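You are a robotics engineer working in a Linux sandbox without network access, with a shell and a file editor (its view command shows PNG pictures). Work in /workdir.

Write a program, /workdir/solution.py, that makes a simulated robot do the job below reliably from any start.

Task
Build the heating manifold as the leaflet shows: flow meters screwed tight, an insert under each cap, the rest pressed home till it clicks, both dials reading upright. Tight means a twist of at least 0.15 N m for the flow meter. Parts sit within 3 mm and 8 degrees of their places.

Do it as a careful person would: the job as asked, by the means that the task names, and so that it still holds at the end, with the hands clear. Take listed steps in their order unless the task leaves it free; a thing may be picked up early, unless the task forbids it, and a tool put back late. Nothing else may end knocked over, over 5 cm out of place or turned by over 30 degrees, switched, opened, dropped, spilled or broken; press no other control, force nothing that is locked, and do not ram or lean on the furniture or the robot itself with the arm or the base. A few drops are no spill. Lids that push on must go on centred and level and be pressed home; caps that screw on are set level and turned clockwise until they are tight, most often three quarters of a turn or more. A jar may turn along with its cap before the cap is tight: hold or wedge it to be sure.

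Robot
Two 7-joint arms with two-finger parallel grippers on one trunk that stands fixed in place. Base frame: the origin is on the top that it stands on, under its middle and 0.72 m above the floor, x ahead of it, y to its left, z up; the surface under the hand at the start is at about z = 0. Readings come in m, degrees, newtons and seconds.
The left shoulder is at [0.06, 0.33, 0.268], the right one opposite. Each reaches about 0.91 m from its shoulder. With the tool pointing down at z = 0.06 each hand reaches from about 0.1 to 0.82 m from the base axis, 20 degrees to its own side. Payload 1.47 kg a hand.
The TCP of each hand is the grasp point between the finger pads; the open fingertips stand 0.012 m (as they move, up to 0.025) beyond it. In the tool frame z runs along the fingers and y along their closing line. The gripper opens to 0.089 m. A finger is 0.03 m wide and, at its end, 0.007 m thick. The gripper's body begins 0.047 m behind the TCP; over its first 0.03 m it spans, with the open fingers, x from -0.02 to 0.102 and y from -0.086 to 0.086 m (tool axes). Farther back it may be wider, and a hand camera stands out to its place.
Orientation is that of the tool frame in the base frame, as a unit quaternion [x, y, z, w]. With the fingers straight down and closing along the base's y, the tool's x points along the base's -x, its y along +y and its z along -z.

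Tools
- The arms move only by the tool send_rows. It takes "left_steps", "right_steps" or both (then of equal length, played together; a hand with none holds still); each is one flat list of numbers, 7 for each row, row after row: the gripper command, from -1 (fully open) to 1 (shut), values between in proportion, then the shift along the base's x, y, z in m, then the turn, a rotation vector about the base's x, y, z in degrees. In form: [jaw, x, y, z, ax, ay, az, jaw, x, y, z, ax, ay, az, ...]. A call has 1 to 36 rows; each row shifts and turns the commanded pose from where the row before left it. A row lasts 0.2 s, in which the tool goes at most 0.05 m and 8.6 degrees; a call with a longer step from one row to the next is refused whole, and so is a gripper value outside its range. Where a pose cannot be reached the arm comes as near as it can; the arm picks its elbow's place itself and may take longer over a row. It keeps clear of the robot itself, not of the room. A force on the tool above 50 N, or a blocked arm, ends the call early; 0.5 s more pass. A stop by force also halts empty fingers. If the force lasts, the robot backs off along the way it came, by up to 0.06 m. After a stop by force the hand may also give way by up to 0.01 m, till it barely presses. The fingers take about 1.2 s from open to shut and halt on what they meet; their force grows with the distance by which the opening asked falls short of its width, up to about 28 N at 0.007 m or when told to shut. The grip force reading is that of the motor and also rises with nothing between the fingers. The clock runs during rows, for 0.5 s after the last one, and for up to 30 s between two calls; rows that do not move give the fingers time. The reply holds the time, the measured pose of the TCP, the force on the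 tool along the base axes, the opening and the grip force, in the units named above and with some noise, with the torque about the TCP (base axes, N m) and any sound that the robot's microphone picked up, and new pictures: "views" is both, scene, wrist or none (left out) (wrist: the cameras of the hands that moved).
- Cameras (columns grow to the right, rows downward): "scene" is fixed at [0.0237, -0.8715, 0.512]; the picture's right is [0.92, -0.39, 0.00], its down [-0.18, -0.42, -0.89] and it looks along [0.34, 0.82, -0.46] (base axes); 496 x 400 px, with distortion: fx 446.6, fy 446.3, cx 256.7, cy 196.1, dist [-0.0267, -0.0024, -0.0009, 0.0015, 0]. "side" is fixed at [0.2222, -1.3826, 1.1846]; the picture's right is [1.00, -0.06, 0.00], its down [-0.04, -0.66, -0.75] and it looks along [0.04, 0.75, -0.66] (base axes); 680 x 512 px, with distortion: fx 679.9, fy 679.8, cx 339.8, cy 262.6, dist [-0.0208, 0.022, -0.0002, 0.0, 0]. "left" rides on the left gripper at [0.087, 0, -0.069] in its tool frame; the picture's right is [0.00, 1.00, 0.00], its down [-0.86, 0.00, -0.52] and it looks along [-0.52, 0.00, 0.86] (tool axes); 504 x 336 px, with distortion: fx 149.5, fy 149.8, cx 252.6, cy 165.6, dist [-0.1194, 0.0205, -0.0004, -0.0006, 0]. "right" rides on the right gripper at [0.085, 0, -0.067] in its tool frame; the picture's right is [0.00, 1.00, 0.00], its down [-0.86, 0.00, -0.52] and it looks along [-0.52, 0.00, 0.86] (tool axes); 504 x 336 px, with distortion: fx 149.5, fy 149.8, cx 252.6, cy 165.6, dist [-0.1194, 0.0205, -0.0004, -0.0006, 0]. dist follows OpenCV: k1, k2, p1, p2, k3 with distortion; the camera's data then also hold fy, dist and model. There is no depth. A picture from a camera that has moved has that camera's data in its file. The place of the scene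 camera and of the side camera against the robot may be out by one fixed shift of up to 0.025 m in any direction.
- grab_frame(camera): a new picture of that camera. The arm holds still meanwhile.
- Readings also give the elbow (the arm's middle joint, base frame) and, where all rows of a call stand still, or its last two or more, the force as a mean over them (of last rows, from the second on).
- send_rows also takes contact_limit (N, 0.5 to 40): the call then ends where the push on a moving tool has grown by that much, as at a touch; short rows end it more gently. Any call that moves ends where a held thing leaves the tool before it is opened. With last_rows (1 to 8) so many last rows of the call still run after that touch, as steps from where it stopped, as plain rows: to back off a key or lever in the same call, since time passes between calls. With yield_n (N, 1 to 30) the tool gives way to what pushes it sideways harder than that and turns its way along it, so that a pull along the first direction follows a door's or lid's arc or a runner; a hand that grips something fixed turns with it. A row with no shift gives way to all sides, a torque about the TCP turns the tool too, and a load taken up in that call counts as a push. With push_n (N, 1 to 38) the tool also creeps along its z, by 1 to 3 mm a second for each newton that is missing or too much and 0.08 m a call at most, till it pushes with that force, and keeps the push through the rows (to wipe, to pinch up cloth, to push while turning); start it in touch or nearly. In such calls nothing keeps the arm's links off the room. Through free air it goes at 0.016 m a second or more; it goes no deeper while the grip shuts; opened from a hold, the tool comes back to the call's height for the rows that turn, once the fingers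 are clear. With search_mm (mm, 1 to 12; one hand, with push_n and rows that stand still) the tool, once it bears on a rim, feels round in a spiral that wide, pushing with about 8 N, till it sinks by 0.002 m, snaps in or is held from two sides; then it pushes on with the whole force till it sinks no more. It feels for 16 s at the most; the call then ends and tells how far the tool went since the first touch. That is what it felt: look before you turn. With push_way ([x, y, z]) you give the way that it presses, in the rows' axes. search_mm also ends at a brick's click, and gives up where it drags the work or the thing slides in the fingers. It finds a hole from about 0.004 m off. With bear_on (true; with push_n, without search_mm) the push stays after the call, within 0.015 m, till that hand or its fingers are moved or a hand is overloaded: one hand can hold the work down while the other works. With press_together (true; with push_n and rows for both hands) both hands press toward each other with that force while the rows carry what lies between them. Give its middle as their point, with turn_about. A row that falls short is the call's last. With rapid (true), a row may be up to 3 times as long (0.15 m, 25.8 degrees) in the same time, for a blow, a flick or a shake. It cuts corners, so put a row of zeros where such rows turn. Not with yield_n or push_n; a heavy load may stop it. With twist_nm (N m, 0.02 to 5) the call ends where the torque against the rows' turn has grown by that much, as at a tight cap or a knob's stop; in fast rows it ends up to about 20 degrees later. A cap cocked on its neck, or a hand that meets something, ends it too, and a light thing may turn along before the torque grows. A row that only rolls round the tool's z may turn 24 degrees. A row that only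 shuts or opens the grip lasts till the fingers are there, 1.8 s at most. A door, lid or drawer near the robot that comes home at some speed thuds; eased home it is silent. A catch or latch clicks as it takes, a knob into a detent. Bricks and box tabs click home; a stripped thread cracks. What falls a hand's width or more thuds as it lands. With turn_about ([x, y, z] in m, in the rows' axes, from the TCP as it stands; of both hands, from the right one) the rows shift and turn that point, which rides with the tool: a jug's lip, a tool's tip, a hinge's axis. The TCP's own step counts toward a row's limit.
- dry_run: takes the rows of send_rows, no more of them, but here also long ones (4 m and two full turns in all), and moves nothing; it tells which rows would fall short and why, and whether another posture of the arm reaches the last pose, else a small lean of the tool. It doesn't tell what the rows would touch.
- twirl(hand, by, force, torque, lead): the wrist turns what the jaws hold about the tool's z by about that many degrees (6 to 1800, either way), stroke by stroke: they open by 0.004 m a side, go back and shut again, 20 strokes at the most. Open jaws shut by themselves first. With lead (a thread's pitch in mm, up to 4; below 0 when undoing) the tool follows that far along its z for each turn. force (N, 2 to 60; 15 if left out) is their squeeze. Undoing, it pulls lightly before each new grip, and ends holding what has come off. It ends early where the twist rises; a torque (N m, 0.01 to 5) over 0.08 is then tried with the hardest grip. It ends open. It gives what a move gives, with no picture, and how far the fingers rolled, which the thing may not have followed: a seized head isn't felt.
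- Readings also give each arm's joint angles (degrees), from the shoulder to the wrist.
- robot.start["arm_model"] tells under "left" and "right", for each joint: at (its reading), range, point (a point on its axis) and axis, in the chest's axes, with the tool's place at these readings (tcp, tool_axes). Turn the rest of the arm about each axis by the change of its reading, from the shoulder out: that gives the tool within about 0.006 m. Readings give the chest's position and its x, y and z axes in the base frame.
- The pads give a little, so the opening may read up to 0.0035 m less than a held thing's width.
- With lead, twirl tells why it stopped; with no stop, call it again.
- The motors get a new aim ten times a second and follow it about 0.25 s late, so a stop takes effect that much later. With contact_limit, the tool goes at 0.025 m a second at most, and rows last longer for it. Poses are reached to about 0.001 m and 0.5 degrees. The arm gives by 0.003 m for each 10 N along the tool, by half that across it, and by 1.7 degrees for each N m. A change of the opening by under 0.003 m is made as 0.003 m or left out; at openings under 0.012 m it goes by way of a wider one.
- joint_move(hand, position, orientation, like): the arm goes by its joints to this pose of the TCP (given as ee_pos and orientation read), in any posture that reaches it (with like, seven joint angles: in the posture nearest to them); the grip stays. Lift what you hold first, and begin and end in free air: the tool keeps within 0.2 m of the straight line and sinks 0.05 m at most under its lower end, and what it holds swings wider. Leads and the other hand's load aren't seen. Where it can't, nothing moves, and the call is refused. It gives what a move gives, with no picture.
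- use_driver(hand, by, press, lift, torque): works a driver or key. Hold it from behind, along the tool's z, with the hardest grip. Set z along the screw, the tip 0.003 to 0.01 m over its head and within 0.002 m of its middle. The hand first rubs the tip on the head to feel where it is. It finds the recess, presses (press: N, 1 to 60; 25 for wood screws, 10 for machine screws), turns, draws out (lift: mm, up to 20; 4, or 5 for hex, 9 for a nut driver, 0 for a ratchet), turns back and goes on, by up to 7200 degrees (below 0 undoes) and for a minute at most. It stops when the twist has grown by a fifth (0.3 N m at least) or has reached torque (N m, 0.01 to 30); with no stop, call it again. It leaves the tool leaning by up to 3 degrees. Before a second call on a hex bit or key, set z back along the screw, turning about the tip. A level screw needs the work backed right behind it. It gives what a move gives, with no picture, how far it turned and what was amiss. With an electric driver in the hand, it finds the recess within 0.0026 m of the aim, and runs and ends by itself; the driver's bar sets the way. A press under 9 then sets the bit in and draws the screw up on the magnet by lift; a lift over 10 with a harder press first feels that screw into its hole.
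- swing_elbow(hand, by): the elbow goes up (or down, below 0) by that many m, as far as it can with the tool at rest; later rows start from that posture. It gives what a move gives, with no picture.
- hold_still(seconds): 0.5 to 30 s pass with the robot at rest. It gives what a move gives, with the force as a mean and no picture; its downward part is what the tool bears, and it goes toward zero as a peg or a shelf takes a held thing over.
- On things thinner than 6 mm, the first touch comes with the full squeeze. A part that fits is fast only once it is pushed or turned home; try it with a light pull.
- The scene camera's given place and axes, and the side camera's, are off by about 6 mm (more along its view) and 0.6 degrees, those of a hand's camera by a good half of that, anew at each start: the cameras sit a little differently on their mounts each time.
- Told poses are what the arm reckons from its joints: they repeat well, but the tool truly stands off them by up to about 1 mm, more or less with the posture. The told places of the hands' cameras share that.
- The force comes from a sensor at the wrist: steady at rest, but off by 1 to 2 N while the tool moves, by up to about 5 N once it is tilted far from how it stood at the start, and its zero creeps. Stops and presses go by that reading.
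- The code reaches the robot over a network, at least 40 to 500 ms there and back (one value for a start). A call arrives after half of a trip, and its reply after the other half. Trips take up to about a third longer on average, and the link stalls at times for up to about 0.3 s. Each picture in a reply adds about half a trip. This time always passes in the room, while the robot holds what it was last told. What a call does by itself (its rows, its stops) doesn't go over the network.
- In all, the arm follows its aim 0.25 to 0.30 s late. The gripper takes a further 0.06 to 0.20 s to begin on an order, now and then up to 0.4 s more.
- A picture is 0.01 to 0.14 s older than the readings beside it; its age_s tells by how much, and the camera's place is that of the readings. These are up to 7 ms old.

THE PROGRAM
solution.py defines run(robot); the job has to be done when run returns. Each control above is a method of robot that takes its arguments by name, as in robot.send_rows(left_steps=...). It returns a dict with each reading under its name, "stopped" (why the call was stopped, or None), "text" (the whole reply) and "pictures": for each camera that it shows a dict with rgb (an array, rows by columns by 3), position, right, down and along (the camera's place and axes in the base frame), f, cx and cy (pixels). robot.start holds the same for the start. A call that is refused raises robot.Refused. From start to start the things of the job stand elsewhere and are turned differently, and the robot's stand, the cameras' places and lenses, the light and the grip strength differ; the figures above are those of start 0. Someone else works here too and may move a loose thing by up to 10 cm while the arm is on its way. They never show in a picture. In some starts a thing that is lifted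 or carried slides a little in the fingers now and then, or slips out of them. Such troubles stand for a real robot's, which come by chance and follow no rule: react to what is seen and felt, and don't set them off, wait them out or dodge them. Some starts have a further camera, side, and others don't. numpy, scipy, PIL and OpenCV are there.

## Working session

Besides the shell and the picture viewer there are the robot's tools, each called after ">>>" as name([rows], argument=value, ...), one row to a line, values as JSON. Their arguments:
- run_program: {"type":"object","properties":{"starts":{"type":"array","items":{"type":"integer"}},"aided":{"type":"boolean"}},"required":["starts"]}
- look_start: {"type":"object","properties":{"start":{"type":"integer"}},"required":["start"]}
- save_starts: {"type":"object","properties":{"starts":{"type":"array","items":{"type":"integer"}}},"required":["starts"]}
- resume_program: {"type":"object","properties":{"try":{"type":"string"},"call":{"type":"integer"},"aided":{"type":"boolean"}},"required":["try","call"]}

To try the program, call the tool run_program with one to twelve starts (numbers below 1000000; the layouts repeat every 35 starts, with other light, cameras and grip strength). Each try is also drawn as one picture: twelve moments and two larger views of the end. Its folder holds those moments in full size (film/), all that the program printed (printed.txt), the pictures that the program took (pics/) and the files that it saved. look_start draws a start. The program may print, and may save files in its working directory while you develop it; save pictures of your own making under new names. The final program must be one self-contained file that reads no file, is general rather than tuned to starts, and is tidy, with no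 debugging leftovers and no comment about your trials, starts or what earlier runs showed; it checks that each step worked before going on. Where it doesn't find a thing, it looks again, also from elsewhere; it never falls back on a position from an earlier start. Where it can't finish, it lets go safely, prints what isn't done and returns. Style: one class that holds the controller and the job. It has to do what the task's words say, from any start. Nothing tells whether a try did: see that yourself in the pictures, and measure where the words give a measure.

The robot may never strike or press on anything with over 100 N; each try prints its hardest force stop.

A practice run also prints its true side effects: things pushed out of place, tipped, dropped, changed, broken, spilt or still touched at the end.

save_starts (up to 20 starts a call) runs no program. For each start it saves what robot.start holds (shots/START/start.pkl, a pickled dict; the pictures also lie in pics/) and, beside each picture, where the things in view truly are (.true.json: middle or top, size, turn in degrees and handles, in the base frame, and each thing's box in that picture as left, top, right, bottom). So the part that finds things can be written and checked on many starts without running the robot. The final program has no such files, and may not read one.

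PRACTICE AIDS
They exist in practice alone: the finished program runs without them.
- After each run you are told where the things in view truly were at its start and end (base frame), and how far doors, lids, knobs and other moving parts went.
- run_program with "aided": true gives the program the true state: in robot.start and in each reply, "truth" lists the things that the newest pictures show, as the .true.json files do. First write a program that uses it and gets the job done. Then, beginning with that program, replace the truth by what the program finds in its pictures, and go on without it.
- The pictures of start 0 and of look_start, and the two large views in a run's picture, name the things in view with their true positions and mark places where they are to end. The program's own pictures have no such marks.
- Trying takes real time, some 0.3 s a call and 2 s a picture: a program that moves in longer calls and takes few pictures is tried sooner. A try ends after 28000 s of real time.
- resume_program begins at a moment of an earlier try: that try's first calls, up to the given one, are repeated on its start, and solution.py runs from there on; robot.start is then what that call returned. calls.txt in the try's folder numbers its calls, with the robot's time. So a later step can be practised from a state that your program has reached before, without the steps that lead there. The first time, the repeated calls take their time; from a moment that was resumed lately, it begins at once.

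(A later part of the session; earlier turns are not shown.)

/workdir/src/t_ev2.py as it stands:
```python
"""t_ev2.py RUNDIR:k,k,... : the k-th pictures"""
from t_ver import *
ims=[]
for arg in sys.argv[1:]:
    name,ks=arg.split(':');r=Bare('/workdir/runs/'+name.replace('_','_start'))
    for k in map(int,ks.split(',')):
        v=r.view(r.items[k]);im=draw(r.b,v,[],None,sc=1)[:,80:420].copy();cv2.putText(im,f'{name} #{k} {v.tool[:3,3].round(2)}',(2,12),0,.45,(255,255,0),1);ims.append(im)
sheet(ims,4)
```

>>> run_program(starts=[123,124,125,126,127,128,129,130,131,132])

```text
start 123: the program ran to its end; ended at 982 s after 375 calls; force stops 0; side effects: none; picture: runs/034_start123/film.png
truly, at the start (base frame, m): valve insert middle [0.256, 0.195, 0.024], turned -57.0 degrees; valve insert middle [0.286, 0.149, 0.024], turned -57.0 degrees; valve insert middle [0.315, 0.103, 0.024], turned -57.0 degrees; valve insert middle [0.345, 0.056, 0.024], turned -57.0 degrees; flow meter middle [0.306, 0.228, 0.044], turned -57.0 degrees; blue valve cap middle [0.243, -0.484, 0.015], turned -77.0 degrees; flow meter middle [0.336, 0.181, 0.044], turned -57.0 degrees; blue valve cap middle [0.195, -0.369, 0.015], turned -90.0 degrees; flow meter middle [0.366, 0.135, 0.044], turned -57.0 degrees; blue valve cap middle [0.304, -0.494, 0.015], turned -78.0 degrees; flow meter middle [0.395, 0.088, 0.044], turned -57.0 degrees; blue valve cap middle [0.298, -0.367, 0.015], turned -66.0 degrees; air vent middle [0.167, -0.56, 0.043], turned -62.0 degrees; red thermometer middle [0.113, -0.59, 0.023], turned -62.0 degrees; red handle middle [0.361, -0.425, 0.01], turned -114.0 degrees; air vent middle [0.201, -0.624, 0.043], turned -62.0 degrees
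truly, at the end (base frame, m): valve insert middle [0.258, -0.11, 0.083], turned -88.0 degrees; valve insert middle [0.258, -0.165, 0.083], turned -87.0 degrees; valve insert middle [0.258, -0.275, 0.083], turned -87.0 degrees; flow meter middle [0.388, -0.11, 0.097], turned -70.0 degrees; blue valve cap middle [0.258, -0.11, 0.09], turned 12.0 degrees; flow meter middle [0.388, -0.165, 0.097], turned -85.0 degrees; blue valve cap middle [0.258, -0.275, 0.09], turned -31.0 degrees; flow meter middle [0.388, -0.22, 0.097], turned -100.0 degrees; blue valve cap middle [0.258, -0.22, 0.09], turned -3.0 degrees; flow meter middle [0.388, -0.275, 0.097], turned -85.0 degrees; blue valve cap middle [0.258, -0.165, 0.09], turned -5.0 degrees; air vent middle [0.258, -0.338, 0.094], turned -2.0 degrees; red thermometer middle [0.388, -0.048, 0.082], turned -91.0 degrees; red handle middle [0.388, 0.015, 0.081], turned -90.0 degrees; air vent middle [0.388, -0.338, 0.094], turned -2.0 degrees; blue thermometer middle [0.258, -0.048, 0.082], turned -89.0 degrees

start 124: the program ran to its end; ended at 1082 s after 431 calls; force stops 0; side effects: none; picture: runs/034_start124/film.png
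truly, at the start (base frame, m): valve insert middle [0.12, 0.599, 0.024], turned -60.0 degrees; valve insert middle [0.147, 0.551, 0.024], turned -60.0 degrees; valve insert middle [0.175, 0.503, 0.024], turned -60.0 degrees; valve insert middle [0.202, 0.456, 0.024], turned -60.0 degrees; flow meter middle [0.172, 0.629, 0.044], turned -60.0 degrees; blue valve cap middle [0.12, -0.073, 0.015], turned -83.0 degrees; flow meter middle [0.199, 0.581, 0.044], turned -60.0 degrees; blue valve cap middle [0.133, 0.024, 0.015], turned -118.0 degrees; flow meter middle [0.227, 0.533, 0.044], turned -60.0 degrees; blue valve cap middle [0.244, -0.025, 0.015], turned -96.0 degrees; flow meter middle [0.254, 0.485, 0.044], turned -60.0 degrees; blue valve cap middle [0.298, -0.02, 0.015], turned -90.0 degrees; air vent middle [0.351, -0.204, 0.043], turned -114.0 degrees; red thermometer middle [0.294, -0.179, 0.023], turned -114.0 degrees; red handle middle [0.341, -0.035, 0.01], turned -86.0 degrees; air vent middle [0.321, -0.27, 0.043], turned -114.0 degrees
truly, at the end (base frame, m): valve insert middle [0.258, 0.125, 0.083], turned 179.0 degrees; valve insert middle [0.258, 0.18, 0.083], turned -148.0 degrees; valve insert middle [0.258, 0.235, 0.083], turned -149.0 degrees; valve insert middle [0.258, 0.29, 0.083], turned -76.0 degrees; flow meter middle [0.388, 0.18, 0.097], turned -171.0 degrees; blue valve cap middle [0.258, 0.29, 0.09], turned -72.0 degrees; flow meter middle [0.388, 0.125, 0.097], turned -150.0 degrees; blue valve cap middle [0.258, 0.235, 0.09], turned -62.0 degrees; flow meter middle [0.388, 0.235, 0.097], turned -135.0 degrees; blue valve cap middle [0.258, 0.18, 0.09], turned -96.0 degrees; flow meter middle [0.388, 0.29, 0.097], turned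 -105.0 degrees; blue valve cap middle [0.258, 0.125, 0.09], turned -89.0 degrees; air vent middle [0.388, 0.062, 0.094], turned -99.0 degrees; red thermometer middle [0.388, 0.352, 0.082], turned -89.0 degrees; red handle middle [0.388, 0.415, 0.081], turned -90.0 degrees; air vent middle [0.258, 0.062, 0.094], turned -72.0 degrees

start 125: the program ran to its end; ended at 1049 s after 380 calls; force stops 0; side effects: none; picture: runs/034_start125/film.png
truly, at the start (base frame, m): valve insert middle [0.443, 0.379, 0.024], turned -128.0 degrees; valve insert middle [0.409, 0.335, 0.024], turned -128.0 degrees; valve insert middle [0.376, 0.292, 0.024], turned -128.0 degrees; valve insert middle [0.342, 0.249, 0.024], turned -128.0 degrees; flow meter middle [0.49, 0.342, 0.044], turned -128.0 degrees; blue valve cap middle [0.246, -0.387, 0.015], turned -83.0 degrees; flow meter middle [0.457, 0.299, 0.044], turned -128.0 degrees; blue valve cap middle [0.212, -0.247, 0.015], turned -103.0 degrees; flow meter middle [0.423, 0.255, 0.044], turned -128.0 degrees; blue valve cap middle [0.371, -0.424, 0.015], turned -118.0 degrees; flow meter middle [0.389, 0.212, 0.044], turned -128.0 degrees; blue valve cap middle [0.311, -0.315, 0.015], turned -97.0 degrees; air vent middle [0.242, -0.497, 0.043], turned -117.0 degrees; red thermometer middle [0.186, -0.469, 0.023], turned -117.0 degrees; red handle middle [0.455, -0.36, 0.01], turned -99.0 degrees; air vent middle [0.209, -0.561, 0.043], turned -117.0 degrees
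truly, at the end (base frame, m): valve insert middle [0.258, -0.175, 0.083], turned 157.0 degrees; valve insert middle [0.258, -0.12, 0.083], turned 175.0 degrees; valve insert middle [0.258, -0.01, 0.083], turned -172.0 degrees; valve insert middle [0.258, -0.065, 0.083], turned -173.0 degrees; flow meter middle [0.388, -0.12, 0.097], turned -170.0 degrees; blue valve cap middle [0.258, -0.065, 0.09], turned -69.0 degrees; flow meter middle [0.388, -0.065, 0.097], turned -157.0 degrees; blue valve cap middle [0.258, -0.12, 0.09], turned -41.0 degrees; flow meter middle [0.388, -0.01, 0.097], turned -156.0 degrees; blue valve cap middle [0.258, -0.01, 0.09], turned -43.0 degrees; flow meter middle [0.388, -0.175, 0.097], turned -155.0 degrees; blue valve cap middle [0.258, -0.175, 0.09], turned -96.0 degrees; air vent middle [0.258, -0.238, 0.094], turned -42.0 degrees; red thermometer middle [0.388, 0.052, 0.082], turned -90.0 degrees; red handle middle [0.388, 0.115, 0.081], turned -90.0 degrees; air vent middle [0.388, -0.238, 0.094], turned -26.0 degrees

start 126: the program ran to its end; ended at 1075 s after 388 calls; force stops 0; side effects: none; picture: runs/034_start126/film.png
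truly, at the start (base frame, m): valve insert middle [0.209, 0.559, 0.024], turned -66.0 degrees; valve insert middle [0.231, 0.509, 0.024], turned -66.0 degrees; valve insert middle [0.253, 0.459, 0.024], turned -66.0 degrees; valve insert middle [0.275, 0.408, 0.024], turned -66.0 degrees; flow meter middle [0.264, 0.583, 0.044], turned -66.0 degrees; blue valve cap middle [0.134, -0.142, 0.015], turned -69.0 degrees; flow meter middle [0.286, 0.533, 0.044], turned -66.0 degrees; blue valve cap middle [0.2, -0.109, 0.015], turned -116.0 degrees; flow meter middle [0.308, 0.482, 0.044], turned -66.0 degrees; blue valve cap middle [0.277, -0.187, 0.015], turned -107.0 degrees; flow meter middle [0.33, 0.432, 0.044], turned -66.0 degrees; blue valve cap middle [0.279, -0.1, 0.015], turned -82.0 degrees; air vent middle [0.42, -0.29, 0.043], turned -87.0 degrees; red thermometer middle [0.358, -0.293, 0.023], turned -87.0 degrees; red handle middle [0.358, -0.15, 0.01], turned -102.0 degrees; air vent middle [0.424, -0.362, 0.043], turned -87.0 degrees
truly, at the end (base frame, m): valve insert middle [0.258, 0.025, 0.083], turned 173.0 degrees; valve insert middle [0.258, 0.19, 0.083], turned -140.0 degrees; valve insert middle [0.258, 0.135, 0.083], turned -142.0 degrees; valve insert middle [0.258, 0.08, 0.083], turned -125.0 degrees; flow meter middle [0.388, 0.19, 0.097], turned -141.0 degrees; blue valve cap middle [0.258, 0.19, 0.09], turned -68.0 degrees; flow meter middle [0.388, 0.135, 0.097], turned -142.0 degrees; blue valve cap middle [0.258, 0.08, 0.09], turned -161.0 degrees; flow meter middle [0.388, 0.08, 0.097], turned -124.0 degrees; blue valve cap middle [0.258, 0.135, 0.09], turned -77.0 degrees; flow meter middle [0.388, 0.025, 0.097], turned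 178.0 degrees; blue valve cap middle [0.258, 0.025, 0.09], turned -68.0 degrees; air vent middle [0.388, -0.038, 0.094], turned -56.0 degrees; red thermometer middle [0.388, 0.252, 0.082], turned -90.0 degrees; red handle middle [0.388, 0.315, 0.081], turned -90.0 degrees; air vent middle [0.258, -0.038, 0.094], turned -26.0 degrees

start 127: the program ran to its end; ended at 1605 s after 740 calls; force stops 0; side effects: none; picture: runs/034_start127/film.png
truly, at the start (base frame, m): valve insert middle [0.203, 0.443, 0.024], turned -73.0 degrees; valve insert middle [0.22, 0.39, 0.024], turned -73.0 degrees; valve insert middle [0.236, 0.338, 0.024], turned -73.0 degrees; valve insert middle [0.252, 0.285, 0.024], turned -73.0 degrees; flow meter middle [0.26, 0.461, 0.044], turned -73.0 degrees; blue valve cap middle [0.145, -0.277, 0.015], turned -84.0 degrees; flow meter middle [0.277, 0.408, 0.044], turned -73.0 degrees; blue valve cap middle [0.203, -0.276, 0.015], turned -94.0 degrees; flow meter middle [0.293, 0.356, 0.044], turned -73.0 degrees; blue valve cap middle [0.207, -0.341, 0.015], turned -60.0 degrees; flow meter middle [0.31, 0.303, 0.044], turned -73.0 degrees; blue valve cap middle [0.315, -0.301, 0.015], turned -62.0 degrees; air vent middle [0.244, -0.426, 0.043], turned -103.0 degrees; red thermometer middle [0.184, -0.411, 0.023], turned -103.0 degrees; red handle middle [0.436, -0.219, 0.01], turned -109.0 degrees; air vent middle [0.228, -0.496, 0.043], turned -103.0 degrees
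truly, at the end (base frame, m): valve insert middle [0.258, -0.015, 0.083], turned -163.0 degrees; valve insert middle [0.258, -0.07, 0.083], turned 18.0 degrees; valve insert middle [0.258, -0.125, 0.083], turned -88.0 degrees; valve insert middle [0.273, -0.053, 0.01], turned 24.0 degrees; flow meter middle [0.388, -0.07, 0.097], turned -167.0 degrees; blue valve cap middle [0.145, -0.277, 0.015], turned -84.0 degrees; flow meter middle [0.388, 0.04, 0.097], turned -128.0 degrees; blue valve cap middle [0.258, -0.125, 0.09], turned -80.0 degrees; flow meter middle [0.388, -0.015, 0.097], turned -101.0 degrees; blue valve cap middle [0.258, -0.015, 0.09], turned -60.0 degrees; flow meter middle [0.388, -0.125, 0.097], turned -130.0 degrees; blue valve cap middle [0.258, -0.07, 0.09], turned -32.0 degrees; air vent middle [0.388, -0.188, 0.094], turned -93.0 degrees; red thermometer middle [0.388, 0.102, 0.082], turned -90.0 degrees; red handle middle [0.388, 0.165, 0.081], turned -90.0 degrees; air vent middle [0.258, -0.188, 0.094], turned -12.0 degrees
Not done: valve insert on the near bar, port 4
Not done: cap on the near bar, port 4

start 128: the program ran to its end; ended at 1085 s after 375 calls; force stops 0; side effects: none; picture: runs/034_start128/film.png
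truly, at the start (base frame, m): valve insert middle [0.262, 0.287, 0.024], turned -50.0 degrees; valve insert middle [0.297, 0.245, 0.024], turned -50.0 degrees; valve insert middle [0.332, 0.202, 0.024], turned -50.0 degrees; valve insert middle [0.367, 0.16, 0.024], turned -50.0 degrees; flow meter middle [0.308, 0.325, 0.044], turned -50.0 degrees; blue valve cap middle [0.16, -0.339, 0.015], turned -107.0 degrees; flow meter middle [0.343, 0.283, 0.044], turned -50.0 degrees; blue valve cap middle [0.137, -0.228, 0.015], turned -67.0 degrees; flow meter middle [0.378, 0.241, 0.044], turned -50.0 degrees; blue valve cap middle [0.405, -0.397, 0.015], turned -66.0 degrees; flow meter middle [0.413, 0.199, 0.044], turned -50.0 degrees; blue valve cap middle [0.341, -0.265, 0.015], turned -53.0 degrees; air vent middle [0.287, -0.473, 0.043], turned -88.0 degrees; red thermometer middle [0.225, -0.475, 0.023], turned -88.0 degrees; red handle middle [0.359, -0.345, 0.01], turned -89.0 degrees; air vent middle [0.29, -0.545, 0.043], turned -88.0 degrees
truly, at the end (base frame, m): valve insert middle [0.258, -0.12, 0.083], turned -109.0 degrees; valve insert middle [0.258, -0.175, 0.083], turned -110.0 degrees; valve insert middle [0.258, -0.065, 0.083], turned -95.0 degrees; valve insert middle [0.258, -0.01, 0.083], turned -73.0 degrees; flow meter middle [0.388, -0.01, 0.097], turned -101.0 degrees; blue valve cap middle [0.258, -0.01, 0.09], turned -45.0 degrees; flow meter middle [0.388, -0.065, 0.097], turned -93.0 degrees; blue valve cap middle [0.258, -0.065, 0.09], turned -96.0 degrees; flow meter middle [0.388, -0.12, 0.097], turned -97.0 degrees; blue valve cap middle [0.258, -0.12, 0.09], turned -9.0 degrees; flow meter middle [0.388, -0.175, 0.097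], turned -78.0 degrees; blue valve cap middle [0.258, -0.175, 0.09], turned -54.0 degrees; air vent middle [0.258, -0.238, 0.094], turned -28.0 degrees; red thermometer middle [0.388, 0.052, 0.082], turned -91.0 degrees; red handle middle [0.388, 0.115, 0.081], turned -90.0 degrees; air vent middle [0.388, -0.238, 0.094], turned -40.0 degrees

start 129: the program ran to its end; ended at 1222 s after 446 calls; force stops 0; side effects: none; picture: runs/034_start129/film.png
truly, at the start (base frame, m): valve insert middle [0.349, 0.349, 0.024], turned -113.0 degrees; valve insert middle [0.327, 0.299, 0.024], turned -113.0 degrees; valve insert middle [0.305, 0.248, 0.024], turned -113.0 degrees; valve insert middle [0.284, 0.198, 0.024], turned -113.0 degrees; flow meter middle [0.404, 0.325, 0.044], turned -113.0 degrees; blue valve cap middle [0.326, -0.259, 0.015], turned -101.0 degrees; flow meter middle [0.382, 0.275, 0.044], turned -113.0 degrees; blue valve cap middle [0.218, -0.254, 0.015], turned -87.0 degrees; flow meter middle [0.36, 0.224, 0.044], turned -113.0 degrees; blue valve cap middle [0.239, -0.365, 0.015], turned -117.0 degrees; flow meter middle [0.339, 0.174, 0.044], turned -113.0 degrees; blue valve cap middle [0.298, -0.32, 0.015], turned -90.0 degrees; air vent middle [0.316, -0.477, 0.043], turned -64.0 degrees; red thermometer middle [0.26, -0.504, 0.023], turned -64.0 degrees; red handle middle [0.344, -0.372, 0.01], turned -85.0 degrees; air vent middle [0.348, -0.542, 0.043], turned -64.0 degrees
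truly, at the end (base frame, m): valve insert middle [0.258, -0.175, 0.083], turned -173.0 degrees; valve insert middle [0.258, -0.12, 0.083], turned -173.0 degrees; valve insert middle [0.258, -0.01, 0.083], turned 102.0 degrees; valve insert middle [0.258, -0.065, 0.083], turned -158.0 degrees; flow meter middle [0.388, -0.01, 0.097], turned -156.0 degrees; blue valve cap middle [0.258, -0.175, 0.09], turned -86.0 degrees; flow meter middle [0.388, -0.065, 0.097], turned -170.0 degrees; blue valve cap middle [0.258, -0.01, 0.09], turned -27.0 degrees; flow meter middle [0.388, -0.12, 0.097], turned -142.0 degrees; blue valve cap middle [0.258, -0.065, 0.09], turned -102.0 degrees; flow meter middle [0.388, -0.175, 0.097], turned -140.0 degrees; blue valve cap middle [0.258, -0.12, 0.09], turned -30.0 degrees; air vent middle [0.258, -0.238, 0.094], turned -4.0 degrees; red thermometer middle [0.388, 0.052, 0.082], turned -90.0 degrees; red handle middle [0.388, 0.115, 0.081], turned -90.0 degrees; air vent middle [0.388, -0.238, 0.094], turned -4.0 degrees

start 130: the program ran to its end; ended at 1068 s after 393 calls; force stops 0; side effects: none; picture: runs/034_start130/film.png
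truly, at the start (base frame, m): valve insert middle [0.154, 0.653, 0.024], turned -93.0 degrees; valve insert middle [0.151, 0.598, 0.024], turned -93.0 degrees; valve insert middle [0.148, 0.543, 0.024], turned -93.0 degrees; valve insert middle [0.146, 0.488, 0.024], turned -93.0 degrees; flow meter middle [0.214, 0.65, 0.044], turned -93.0 degrees; blue valve cap middle [0.138, -0.047, 0.015], turned -121.0 degrees; flow meter middle [0.211, 0.595, 0.044], turned -93.0 degrees; blue valve cap middle [0.18, 0.047, 0.015], turned -112.0 degrees; flow meter middle [0.208, 0.54, 0.044], turned -93.0 degrees; blue valve cap middle [0.419, -0.013, 0.015], turned -54.0 degrees; flow meter middle [0.206, 0.485, 0.044], turned -93.0 degrees; blue valve cap middle [0.278, -0.051, 0.015], turned -104.0 degrees; air vent middle [0.374, -0.21, 0.043], turned -120.0 degrees; red thermometer middle [0.32, -0.179, 0.023], turned -120.0 degrees; red handle middle [0.461, 0.085, 0.01], turned -96.0 degrees; air vent middle [0.338, -0.272, 0.043], turned -120.0 degrees
truly, at the end (base frame, m): valve insert middle [0.258, 0.125, 0.083], turned 148.0 degrees; valve insert middle [0.258, 0.18, 0.083], turned 178.0 degrees; valve insert middle [0.258, 0.235, 0.083], turned -180.0 degrees; valve insert middle [0.258, 0.29, 0.083], turned -168.0 degrees; flow meter middle [0.388, 0.125, 0.097], turned 162.0 degrees; blue valve cap middle [0.258, 0.18, 0.09], turned -91.0 degrees; flow meter middle [0.388, 0.18, 0.097], turned 124.0 degrees; blue valve cap middle [0.258, 0.235, 0.09], turned -66.0 degrees; flow meter middle [0.388, 0.235, 0.097], turned -160.0 degrees; blue valve cap middle [0.258, 0.29, 0.09], turned -13.0 degrees; flow meter middle [0.388, 0.29, 0.097], turned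 -104.0 degrees; blue valve cap middle [0.258, 0.125, 0.09], turned -90.0 degrees; air vent middle [0.388, 0.062, 0.094], turned -81.0 degrees; red thermometer middle [0.388, 0.352, 0.082], turned -90.0 degrees; red handle middle [0.388, 0.415, 0.081], turned -90.0 degrees; air vent middle [0.258, 0.062, 0.094], turned -60.0 degrees

start 131: the program ran to its end; ended at 1068 s after 398 calls; force stops 0; side effects: none; picture: runs/034_start131/film.png
truly, at the start (base frame, m): valve insert middle [0.227, 0.21, 0.024], turned -127.0 degrees; valve insert middle [0.194, 0.166, 0.024], turned -127.0 degrees; valve insert middle [0.161, 0.122, 0.024], turned -127.0 degrees; valve insert middle [0.128, 0.078, 0.024], turned -127.0 degrees; flow meter middle [0.275, 0.174, 0.044], turned -127.0 degrees; blue valve cap middle [0.15, -0.408, 0.015], turned -60.0 degrees; flow meter middle [0.242, 0.13, 0.044], turned -127.0 degrees; blue valve cap middle [0.212, -0.358, 0.015], turned -79.0 degrees; flow meter middle [0.209, 0.086, 0.044], turned -127.0 degrees; blue valve cap middle [0.362, -0.39, 0.015], turned -85.0 degrees; flow meter middle [0.176, 0.042, 0.044], turned -127.0 degrees; blue valve cap middle [0.253, -0.426, 0.015], turned -81.0 degrees; air vent middle [0.276, -0.546, 0.043], turned -84.0 degrees; red thermometer middle [0.214, -0.552, 0.023], turned -84.0 degrees; red handle middle [0.364, -0.488, 0.01], turned -87.0 degrees; air vent middle [0.283, -0.617, 0.043], turned -84.0 degrees
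truly, at the end (base frame, m): valve insert middle [0.258, -0.11, 0.083], turned -156.0 degrees; valve insert middle [0.258, -0.22, 0.083], turned -158.0 degrees; valve insert middle [0.258, -0.165, 0.083], turned -157.0 degrees; valve insert middle [0.258, -0.275, 0.083], turned 173.0 degrees; flow meter middle [0.388, -0.11, 0.097], turned -171.0 degrees; blue valve cap middle [0.258, -0.11, 0.09], turned 44.0 degrees; flow meter middle [0.388, -0.165, 0.097], turned 176.0 degrees; blue valve cap middle [0.258, -0.165, 0.09], turned -18.0 degrees; flow meter middle [0.388, -0.22, 0.097], turned -171.0 degrees; blue valve cap middle [0.258, -0.22, 0.09], turned -55.0 degrees; flow meter middle [0.388, -0.275, 0.097], turned -141.0 degrees; blue valve cap middle [0.258, -0.275, 0.09], turned -35.0 degrees; air vent middle [0.388, -0.338, 0.094], turned -38.0 degrees; red thermometer middle [0.388, -0.048, 0.082], turned -90.0 degrees; red handle middle [0.388, 0.015, 0.081], turned -90.0 degrees; air vent middle [0.258, -0.338, 0.094], turned -38.0 degrees

start 132: the program ran to its end; ended at 1095 s after 420 calls; force stops 0; side effects: none; picture: runs/034_start132/film.png
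truly, at the start (base frame, m): valve insert middle [0.346, 0.424, 0.024], turned -89.0 degrees; valve insert middle [0.347, 0.369, 0.024], turned -89.0 degrees; valve insert middle [0.348, 0.314, 0.024], turned -89.0 degrees; valve insert middle [0.349, 0.259, 0.024], turned -89.0 degrees; flow meter middle [0.406, 0.425, 0.044], turned -89.0 degrees; blue valve cap middle [0.231, -0.302, 0.015], turned -72.0 degrees; flow meter middle [0.407, 0.37, 0.044], turned -89.0 degrees; blue valve cap middle [0.108, -0.165, 0.015], turned -83.0 degrees; flow meter middle [0.408, 0.315, 0.044], turned -89.0 degrees; blue valve cap middle [0.204, -0.161, 0.015], turned -92.0 degrees; flow meter middle [0.409, 0.26, 0.044], turned -89.0 degrees; blue valve cap middle [0.268, -0.209, 0.015], turned -116.0 degrees; air vent middle [0.276, -0.38, 0.043], turned -62.0 degrees; red thermometer middle [0.221, -0.408, 0.023], turned -62.0 degrees; red handle middle [0.344, -0.238, 0.01], turned -99.0 degrees; air vent middle [0.309, -0.443, 0.043], turned -62.0 degrees
truly, at the end (base frame, m): valve insert middle [0.258, 0.09, 0.083], turned -164.0 degrees; valve insert middle [0.258, -0.075, 0.083], turned -134.0 degrees; flow meter middle [0.388, 0.035, 0.097], turned -146.0 degrees; blue valve cap middle [0.258, 0.035, 0.09], turned -57.0 degrees; flow meter middle [0.388, -0.02, 0.097], turned -163.0 degrees; blue valve cap middle [0.258, 0.09, 0.09], turned 156.0 degrees; flow meter middle [0.388, -0.075, 0.097], turned -132.0 degrees; blue valve cap middle [0.258, -0.075, 0.09], turned -77.0 degrees; flow meter middle [0.388, 0.09, 0.097], turned -104.0 degrees; blue valve cap middle [0.258, -0.02, 0.09], turned -137.0 degrees; air vent middle [0.388, -0.138, 0.094],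 turned -48.0 degrees; red thermometer middle [0.388, 0.152, 0.082], turned -89.0 degrees; red handle middle [0.388, 0.215, 0.081], turned -90.0 degrees; air vent middle [0.258, -0.138, 0.094], turned -3.0 degrees; blue thermometer middle [0.258, 0.152, 0.082], turned -90.0 degrees; blue handle middle [0.258, 0.215, 0.081], turned -90.0 degrees
```

```bash
cd /workdir/src; timeout 550 python t_ver.py '034_*'; cd /workdir; cat > src/t_pat.py <<'EOF'
"""t_pat.py RUNGLOB : the pattern of calls, with the pictures' numbers"""
import glob,sys
for d in sorted(glob.glob('/workdir/runs/'+sys.argv[1])):
    s='';k=0
    for l in open(d+'/calls.txt'):
        if 'grab_frame' in l: s+=f'<{k}>' if len(sys.argv)<3 else f'<{k}@{l.split()[0]}>';k+=1
        elif 'joint_move' in l: s+='j'
        elif 'twirl' in l: s+='T'
        elif 'dry_run' not in l: s+='.'
    print(d.split('/')[-1],s,'\n')
EOF
python src/t_pat.py '034_start12[479]'; python src/t_pat.py '034_start13[012]'
```

```text
123 pictures 66 blue dial, handle (mm, deg) [(2.1, 0.0), (2.6, 0.5)]
124 pictures 81 blue dial, handle (mm, deg) [(0.7, -0.1), (0.6, -0.4)]
125 pictures 67 blue dial, handle (mm, deg) [(0.9, 0.0), (1.3, -0.3)]
126 pictures 70 blue dial, handle (mm, deg) [(1.7, 0.9), (2.1, -0.4)]
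127 pictures 210 blue dial, handle (mm, deg) [None, None]
128 pictures 70 blue dial, handle (mm, deg) [(1.0, 0.1), (1.7, 0.2)]
129 pictures 79 blue dial, handle (mm, deg) [(1.7, 0.1), (2.3, 0.1)]
130 pictures 71 blue dial, handle (mm, deg) [(0.8, 0.1), (1.5, 0.4)]
131 pictures 68 blue dial, handle (mm, deg) [(4.0, 0.1), (3.4, 0.2)]
132 pictures 76 blue dial, handle (mm, deg) [(3.1, 0.1), (3.1, 0.0)]
034_start124 jj<0>j<1>j<2>j<3>jjj<4>j<5>j<6>j<7>j<8>jj<9>j<10>j<11>j<12>jjj<13>j<14>j<15>j<16>.j<17>.<18>..jj<19>.........TT..j<20>.<21>..jj<22>.......TT..jj<23>.<24>..jj<25>.......TT..j<26>.<27>..jj<28>........TT..jj<29>.<30>..jj<31>.......j<32>.<33>..jj<34>.........jj<35>.<36>..jj<37>........jj<38>..<39>..jj<40>........jj<41>.<42>..jj<43>.......j<44>.<45>..jj<46>........jj<47>.<48>..jj<49>.......j<50>.<51>..jj<52>...........j<53>.j<54>..<55>..j<56>...........j<57>.<58>..jjj<59>j<60>j<61>.j<62>.<63>..j<64>..........j.jj<65>.<66>..jj<67>.........<68>.jj<69>..<70>..jj<71>.........<72>.jj<73>..<74>..jj<75>..........<76>j.j<77>.<78>..jj<79>..........................<80>jj 

034_start127 jj<0>j<1>j<2>j<3>jjj<4>j<5>j<6>j<7>j.j<8>.<9>..jj<10>....jj<11>.j<12>.<13>..jj<14>........TT..j<15>.<16>..j<17>......TT..jj<18>.<19>..jj<20>.........TT..j<21>.<22>..j<23>.........TT..jj<24>.<25>..jj<26>j<27>j<28>j<29>j<30>j<31>j<32>j<33>jj<34>j<35>jj<36>j<37>jj<38>j<39>jj<40>jj<41>jjj<42>j<43>jj<44>jjj<45>jjj<46>j<47>j<48>j<49>j<50>j<51>j<52>jj<53>jjj<54>j<55>jj<56>jj<57>.jj<58>..<59>..j<60>.......jj<61>jjj<62>jjj<63>j<64>j<65>j<66>j<67>j<68>j<69>j<70>jj<71>j<72>jj<73>jj<74>.jj<75>.<76>..j<77>......jj<78>jjj<79>jjj<80>j<81>j<82>j<83>j<84>j<85>j<86>j<87>jj<88>j<89>jj<90>jj<91>j.j<92>.<93>..j<94>......j<95>jjj<96>jjj<97>j<98>j<99>j<100>j<101>j<102>j<103>j<104>jj<105>j<106>jj<107>jj<108>jj<109>jjj<110>jjj<111>j<112>j<113>j<114>j<115>j<116>j<117>jj<118>jjj<119>j<120>jj<121>jj<122>j<123>j<124>jj<125>j<126>j.jj....j<127>j<128>j<129>j<130>jj<131>j<132>.j<133>.<134>..jj<135>.......j<136>.<137>..jj<138>........j<139>..<140>..jj<141>.........j<142>.<143>..j<144>............j<145>jj.j<146>j<147>.<148>..j<149>.........j.jj<150>..<151>..jj<152>..........<153>j.j<154>.<155>..jj<156>.........<157>.jj<158>..<159>..jj<160>...........<161>.j<162>.<163>..jj<164>...........<165>jjj<166>jjj<167>jjj<168>j<169>j<170>j<171>j<172>j<173>j<174>j<175>jj<176>j<177>jj<178>jj<179>jj<180>jjj<181>jjj<182>j<183>j<184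>j<185>j<186>j<187>j<188>jj<189>jj<190>j<191>jj<192>jj<193>j<194>j<195>j<196>j<197>j<198>j<199>j<200>jjj<201>j<202>jjj<203>jjj<204>jj<205>jj<206>j<207>j<208>j<209>j 

034_start129 jj<0>j<1>j<2>j<3>jjj<4>j<5>j<6>j<7>.j<8>..<9>..jj<10>.......TT..j<11>.<12>..jj<13>......TT..jj<14>..<15>..jj<16>........TT..jj<17>..<18>..jj<19>......TT..jj<20>.<21>..jj<22>........jj<23>..<24>..jj<25>.........j<26>.<27>..jj<28>........j<29>..<30>..jjj<31>j<32>j<33>j<34>j.jj....jj.....jjj<35>j<36>j<37>j.jj....jjj.....jjj<38>j<39>j<40>.j<41>..<42>..j<43>......jj<44>.j<45>..<46>..jj<47>.........jj<48>.<49>..jj<50>......j.jj<51>..<52>..jj<53>.......jj<54>..<55>..jj<56>........j.j<57>.<58>..j<59>...........j<60>.<61>..j<62>..........j<63>.<64>..jj<65>.........<66>.jj<67>.<68>..jj<69>.........<70>.jj<71>.<72>..jj<73>............<74>.jj<75>..<76>..jj<77>..........<78>j 

034_start130 jj<0>j<1>j<2>j<3>jjj<4>j<5>j<6>j<7>j<8>.j<9>..<10>..jj<11>........TT..j<12>.<13>..jj<14>........TT..jj<15>..<16>..jj<17>........TT..j<18>.<19>..jj<20>.........TT..jj<21>..<22>..jj<23>........jj<24>.<25>..jj<26>.......j<27>.<28>..jj<29>........jj<30>..<31>..jj<32>........j<33>..<34>..jj<35>.......j<36>.<37>..jj<38>........jj<39>.<40>..jj<41>......j.j<42>.<43>..jj<44>.........jj<45>.<46>..jj<47>....j<48>.j<49>.<50>..j<51>...........j<52>..<53>..j<54>..........j.jj<55>..<56>..jj<57>.........<58>.j<59>.<60>..jj<61>......<62>.jj<63>..<64>..jj<65>..........<66>.jj<67>.<68>..jj<69>..........<70>j 

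034_start131 jjj<0>j<1>j<2>j<3>jjj<4>j<5>j<6>j<7>.j<8>..<9>..jj<10>........T.jj.jj<11>..<12>..jj<13>.......T..j<14>.<15>..jj<16>.........TT..jj<17>.<18>..jj<19>........TT..jj<20>.<21>..jj<22>........j<23>..<24>..j<25>.........j<26>.<27>..jj<28>.........j<29>..<30>..j<31>........jj<32>..<33>..jj<34>........jj<35>.<36>..jj<37>......j.jj<38>.<39>..jj<40>..........jjjj<41>...<42>jj.j<43>.<44>..jj<45>........jj<46>..<47>..j<48>...........j<49>.<50>..j<51>..........j<52>.<53>..jj<54>..........<55>.jj<56>..<57>..jj<58>...........<59>.jj<60>.<61>..jj<62>..........<63>.jj<64>.<65>..jj<66>...........<67>j 

034_start132 jj<0>j<1>j<2>j<3>jj<4>j<5>j<6>j<7>j<8>.j<9>.<10>..jj<11>........TT..jj<12>..<13>..jj<14>.........TT..jj<15>.<16>..jj<17>........TT..jj<18>.<19>..jj<20>........T..jj<21>.<22>..jj<23>........jj<24>..<25>..jj<26>.........jj<27>..<28>..jj<29>........j<30>.<31>..jj<32>......jj<33>.j<34>.<35>..jj<36>j<37>j<38>j.jj...j....j<39>j<40>j<41>.j<42>..<43>..jj<44>.......j<45>.<46>..jj<47>........j<48>..<49>..jj<50>.......jj<51>.<52>..jj<53>.........j<54>..<55>..j<56>..........j.j<57>..<58>..j<59>...........j<60>..<61>..jj<62>..........<63>.jj<64>.<65>..jj<66>...........<67>.jj<68>.<69>..jj<70>............<71>.jj<72>.<73>..jj<74>..........<75>jj 
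```

View /workdir/w/o.png

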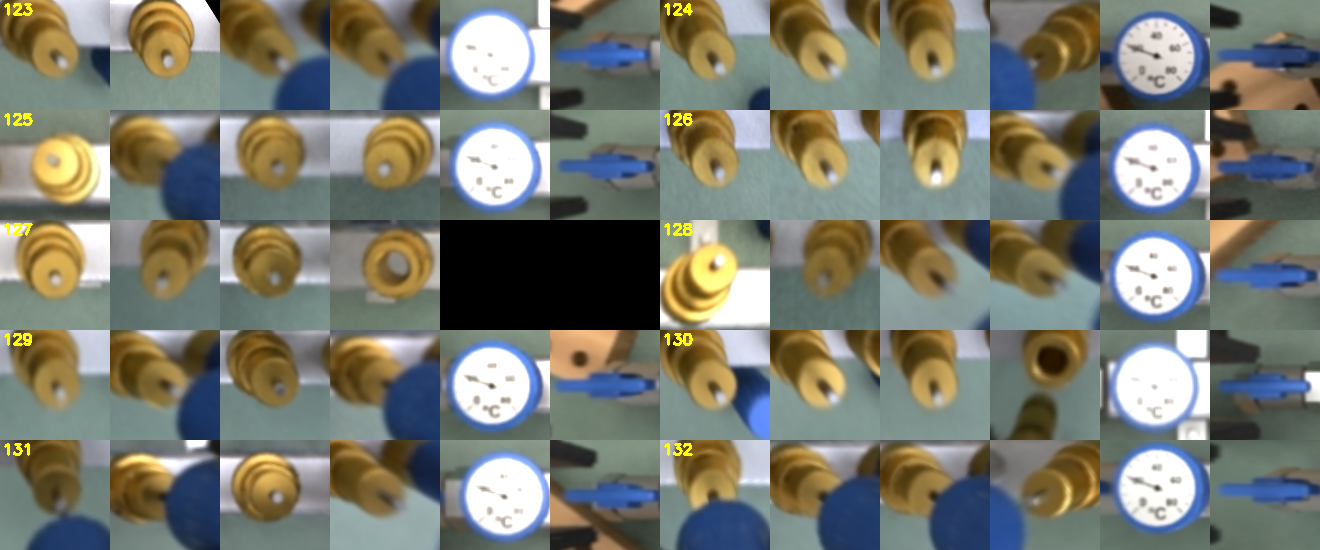

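```bash
cd /workdir/src; timeout 550 python t_ev2.py 034_127:25,26,27,28,29,30,31,32,33,34,35,36,54,55,56,57
```

```text
(no output)
```

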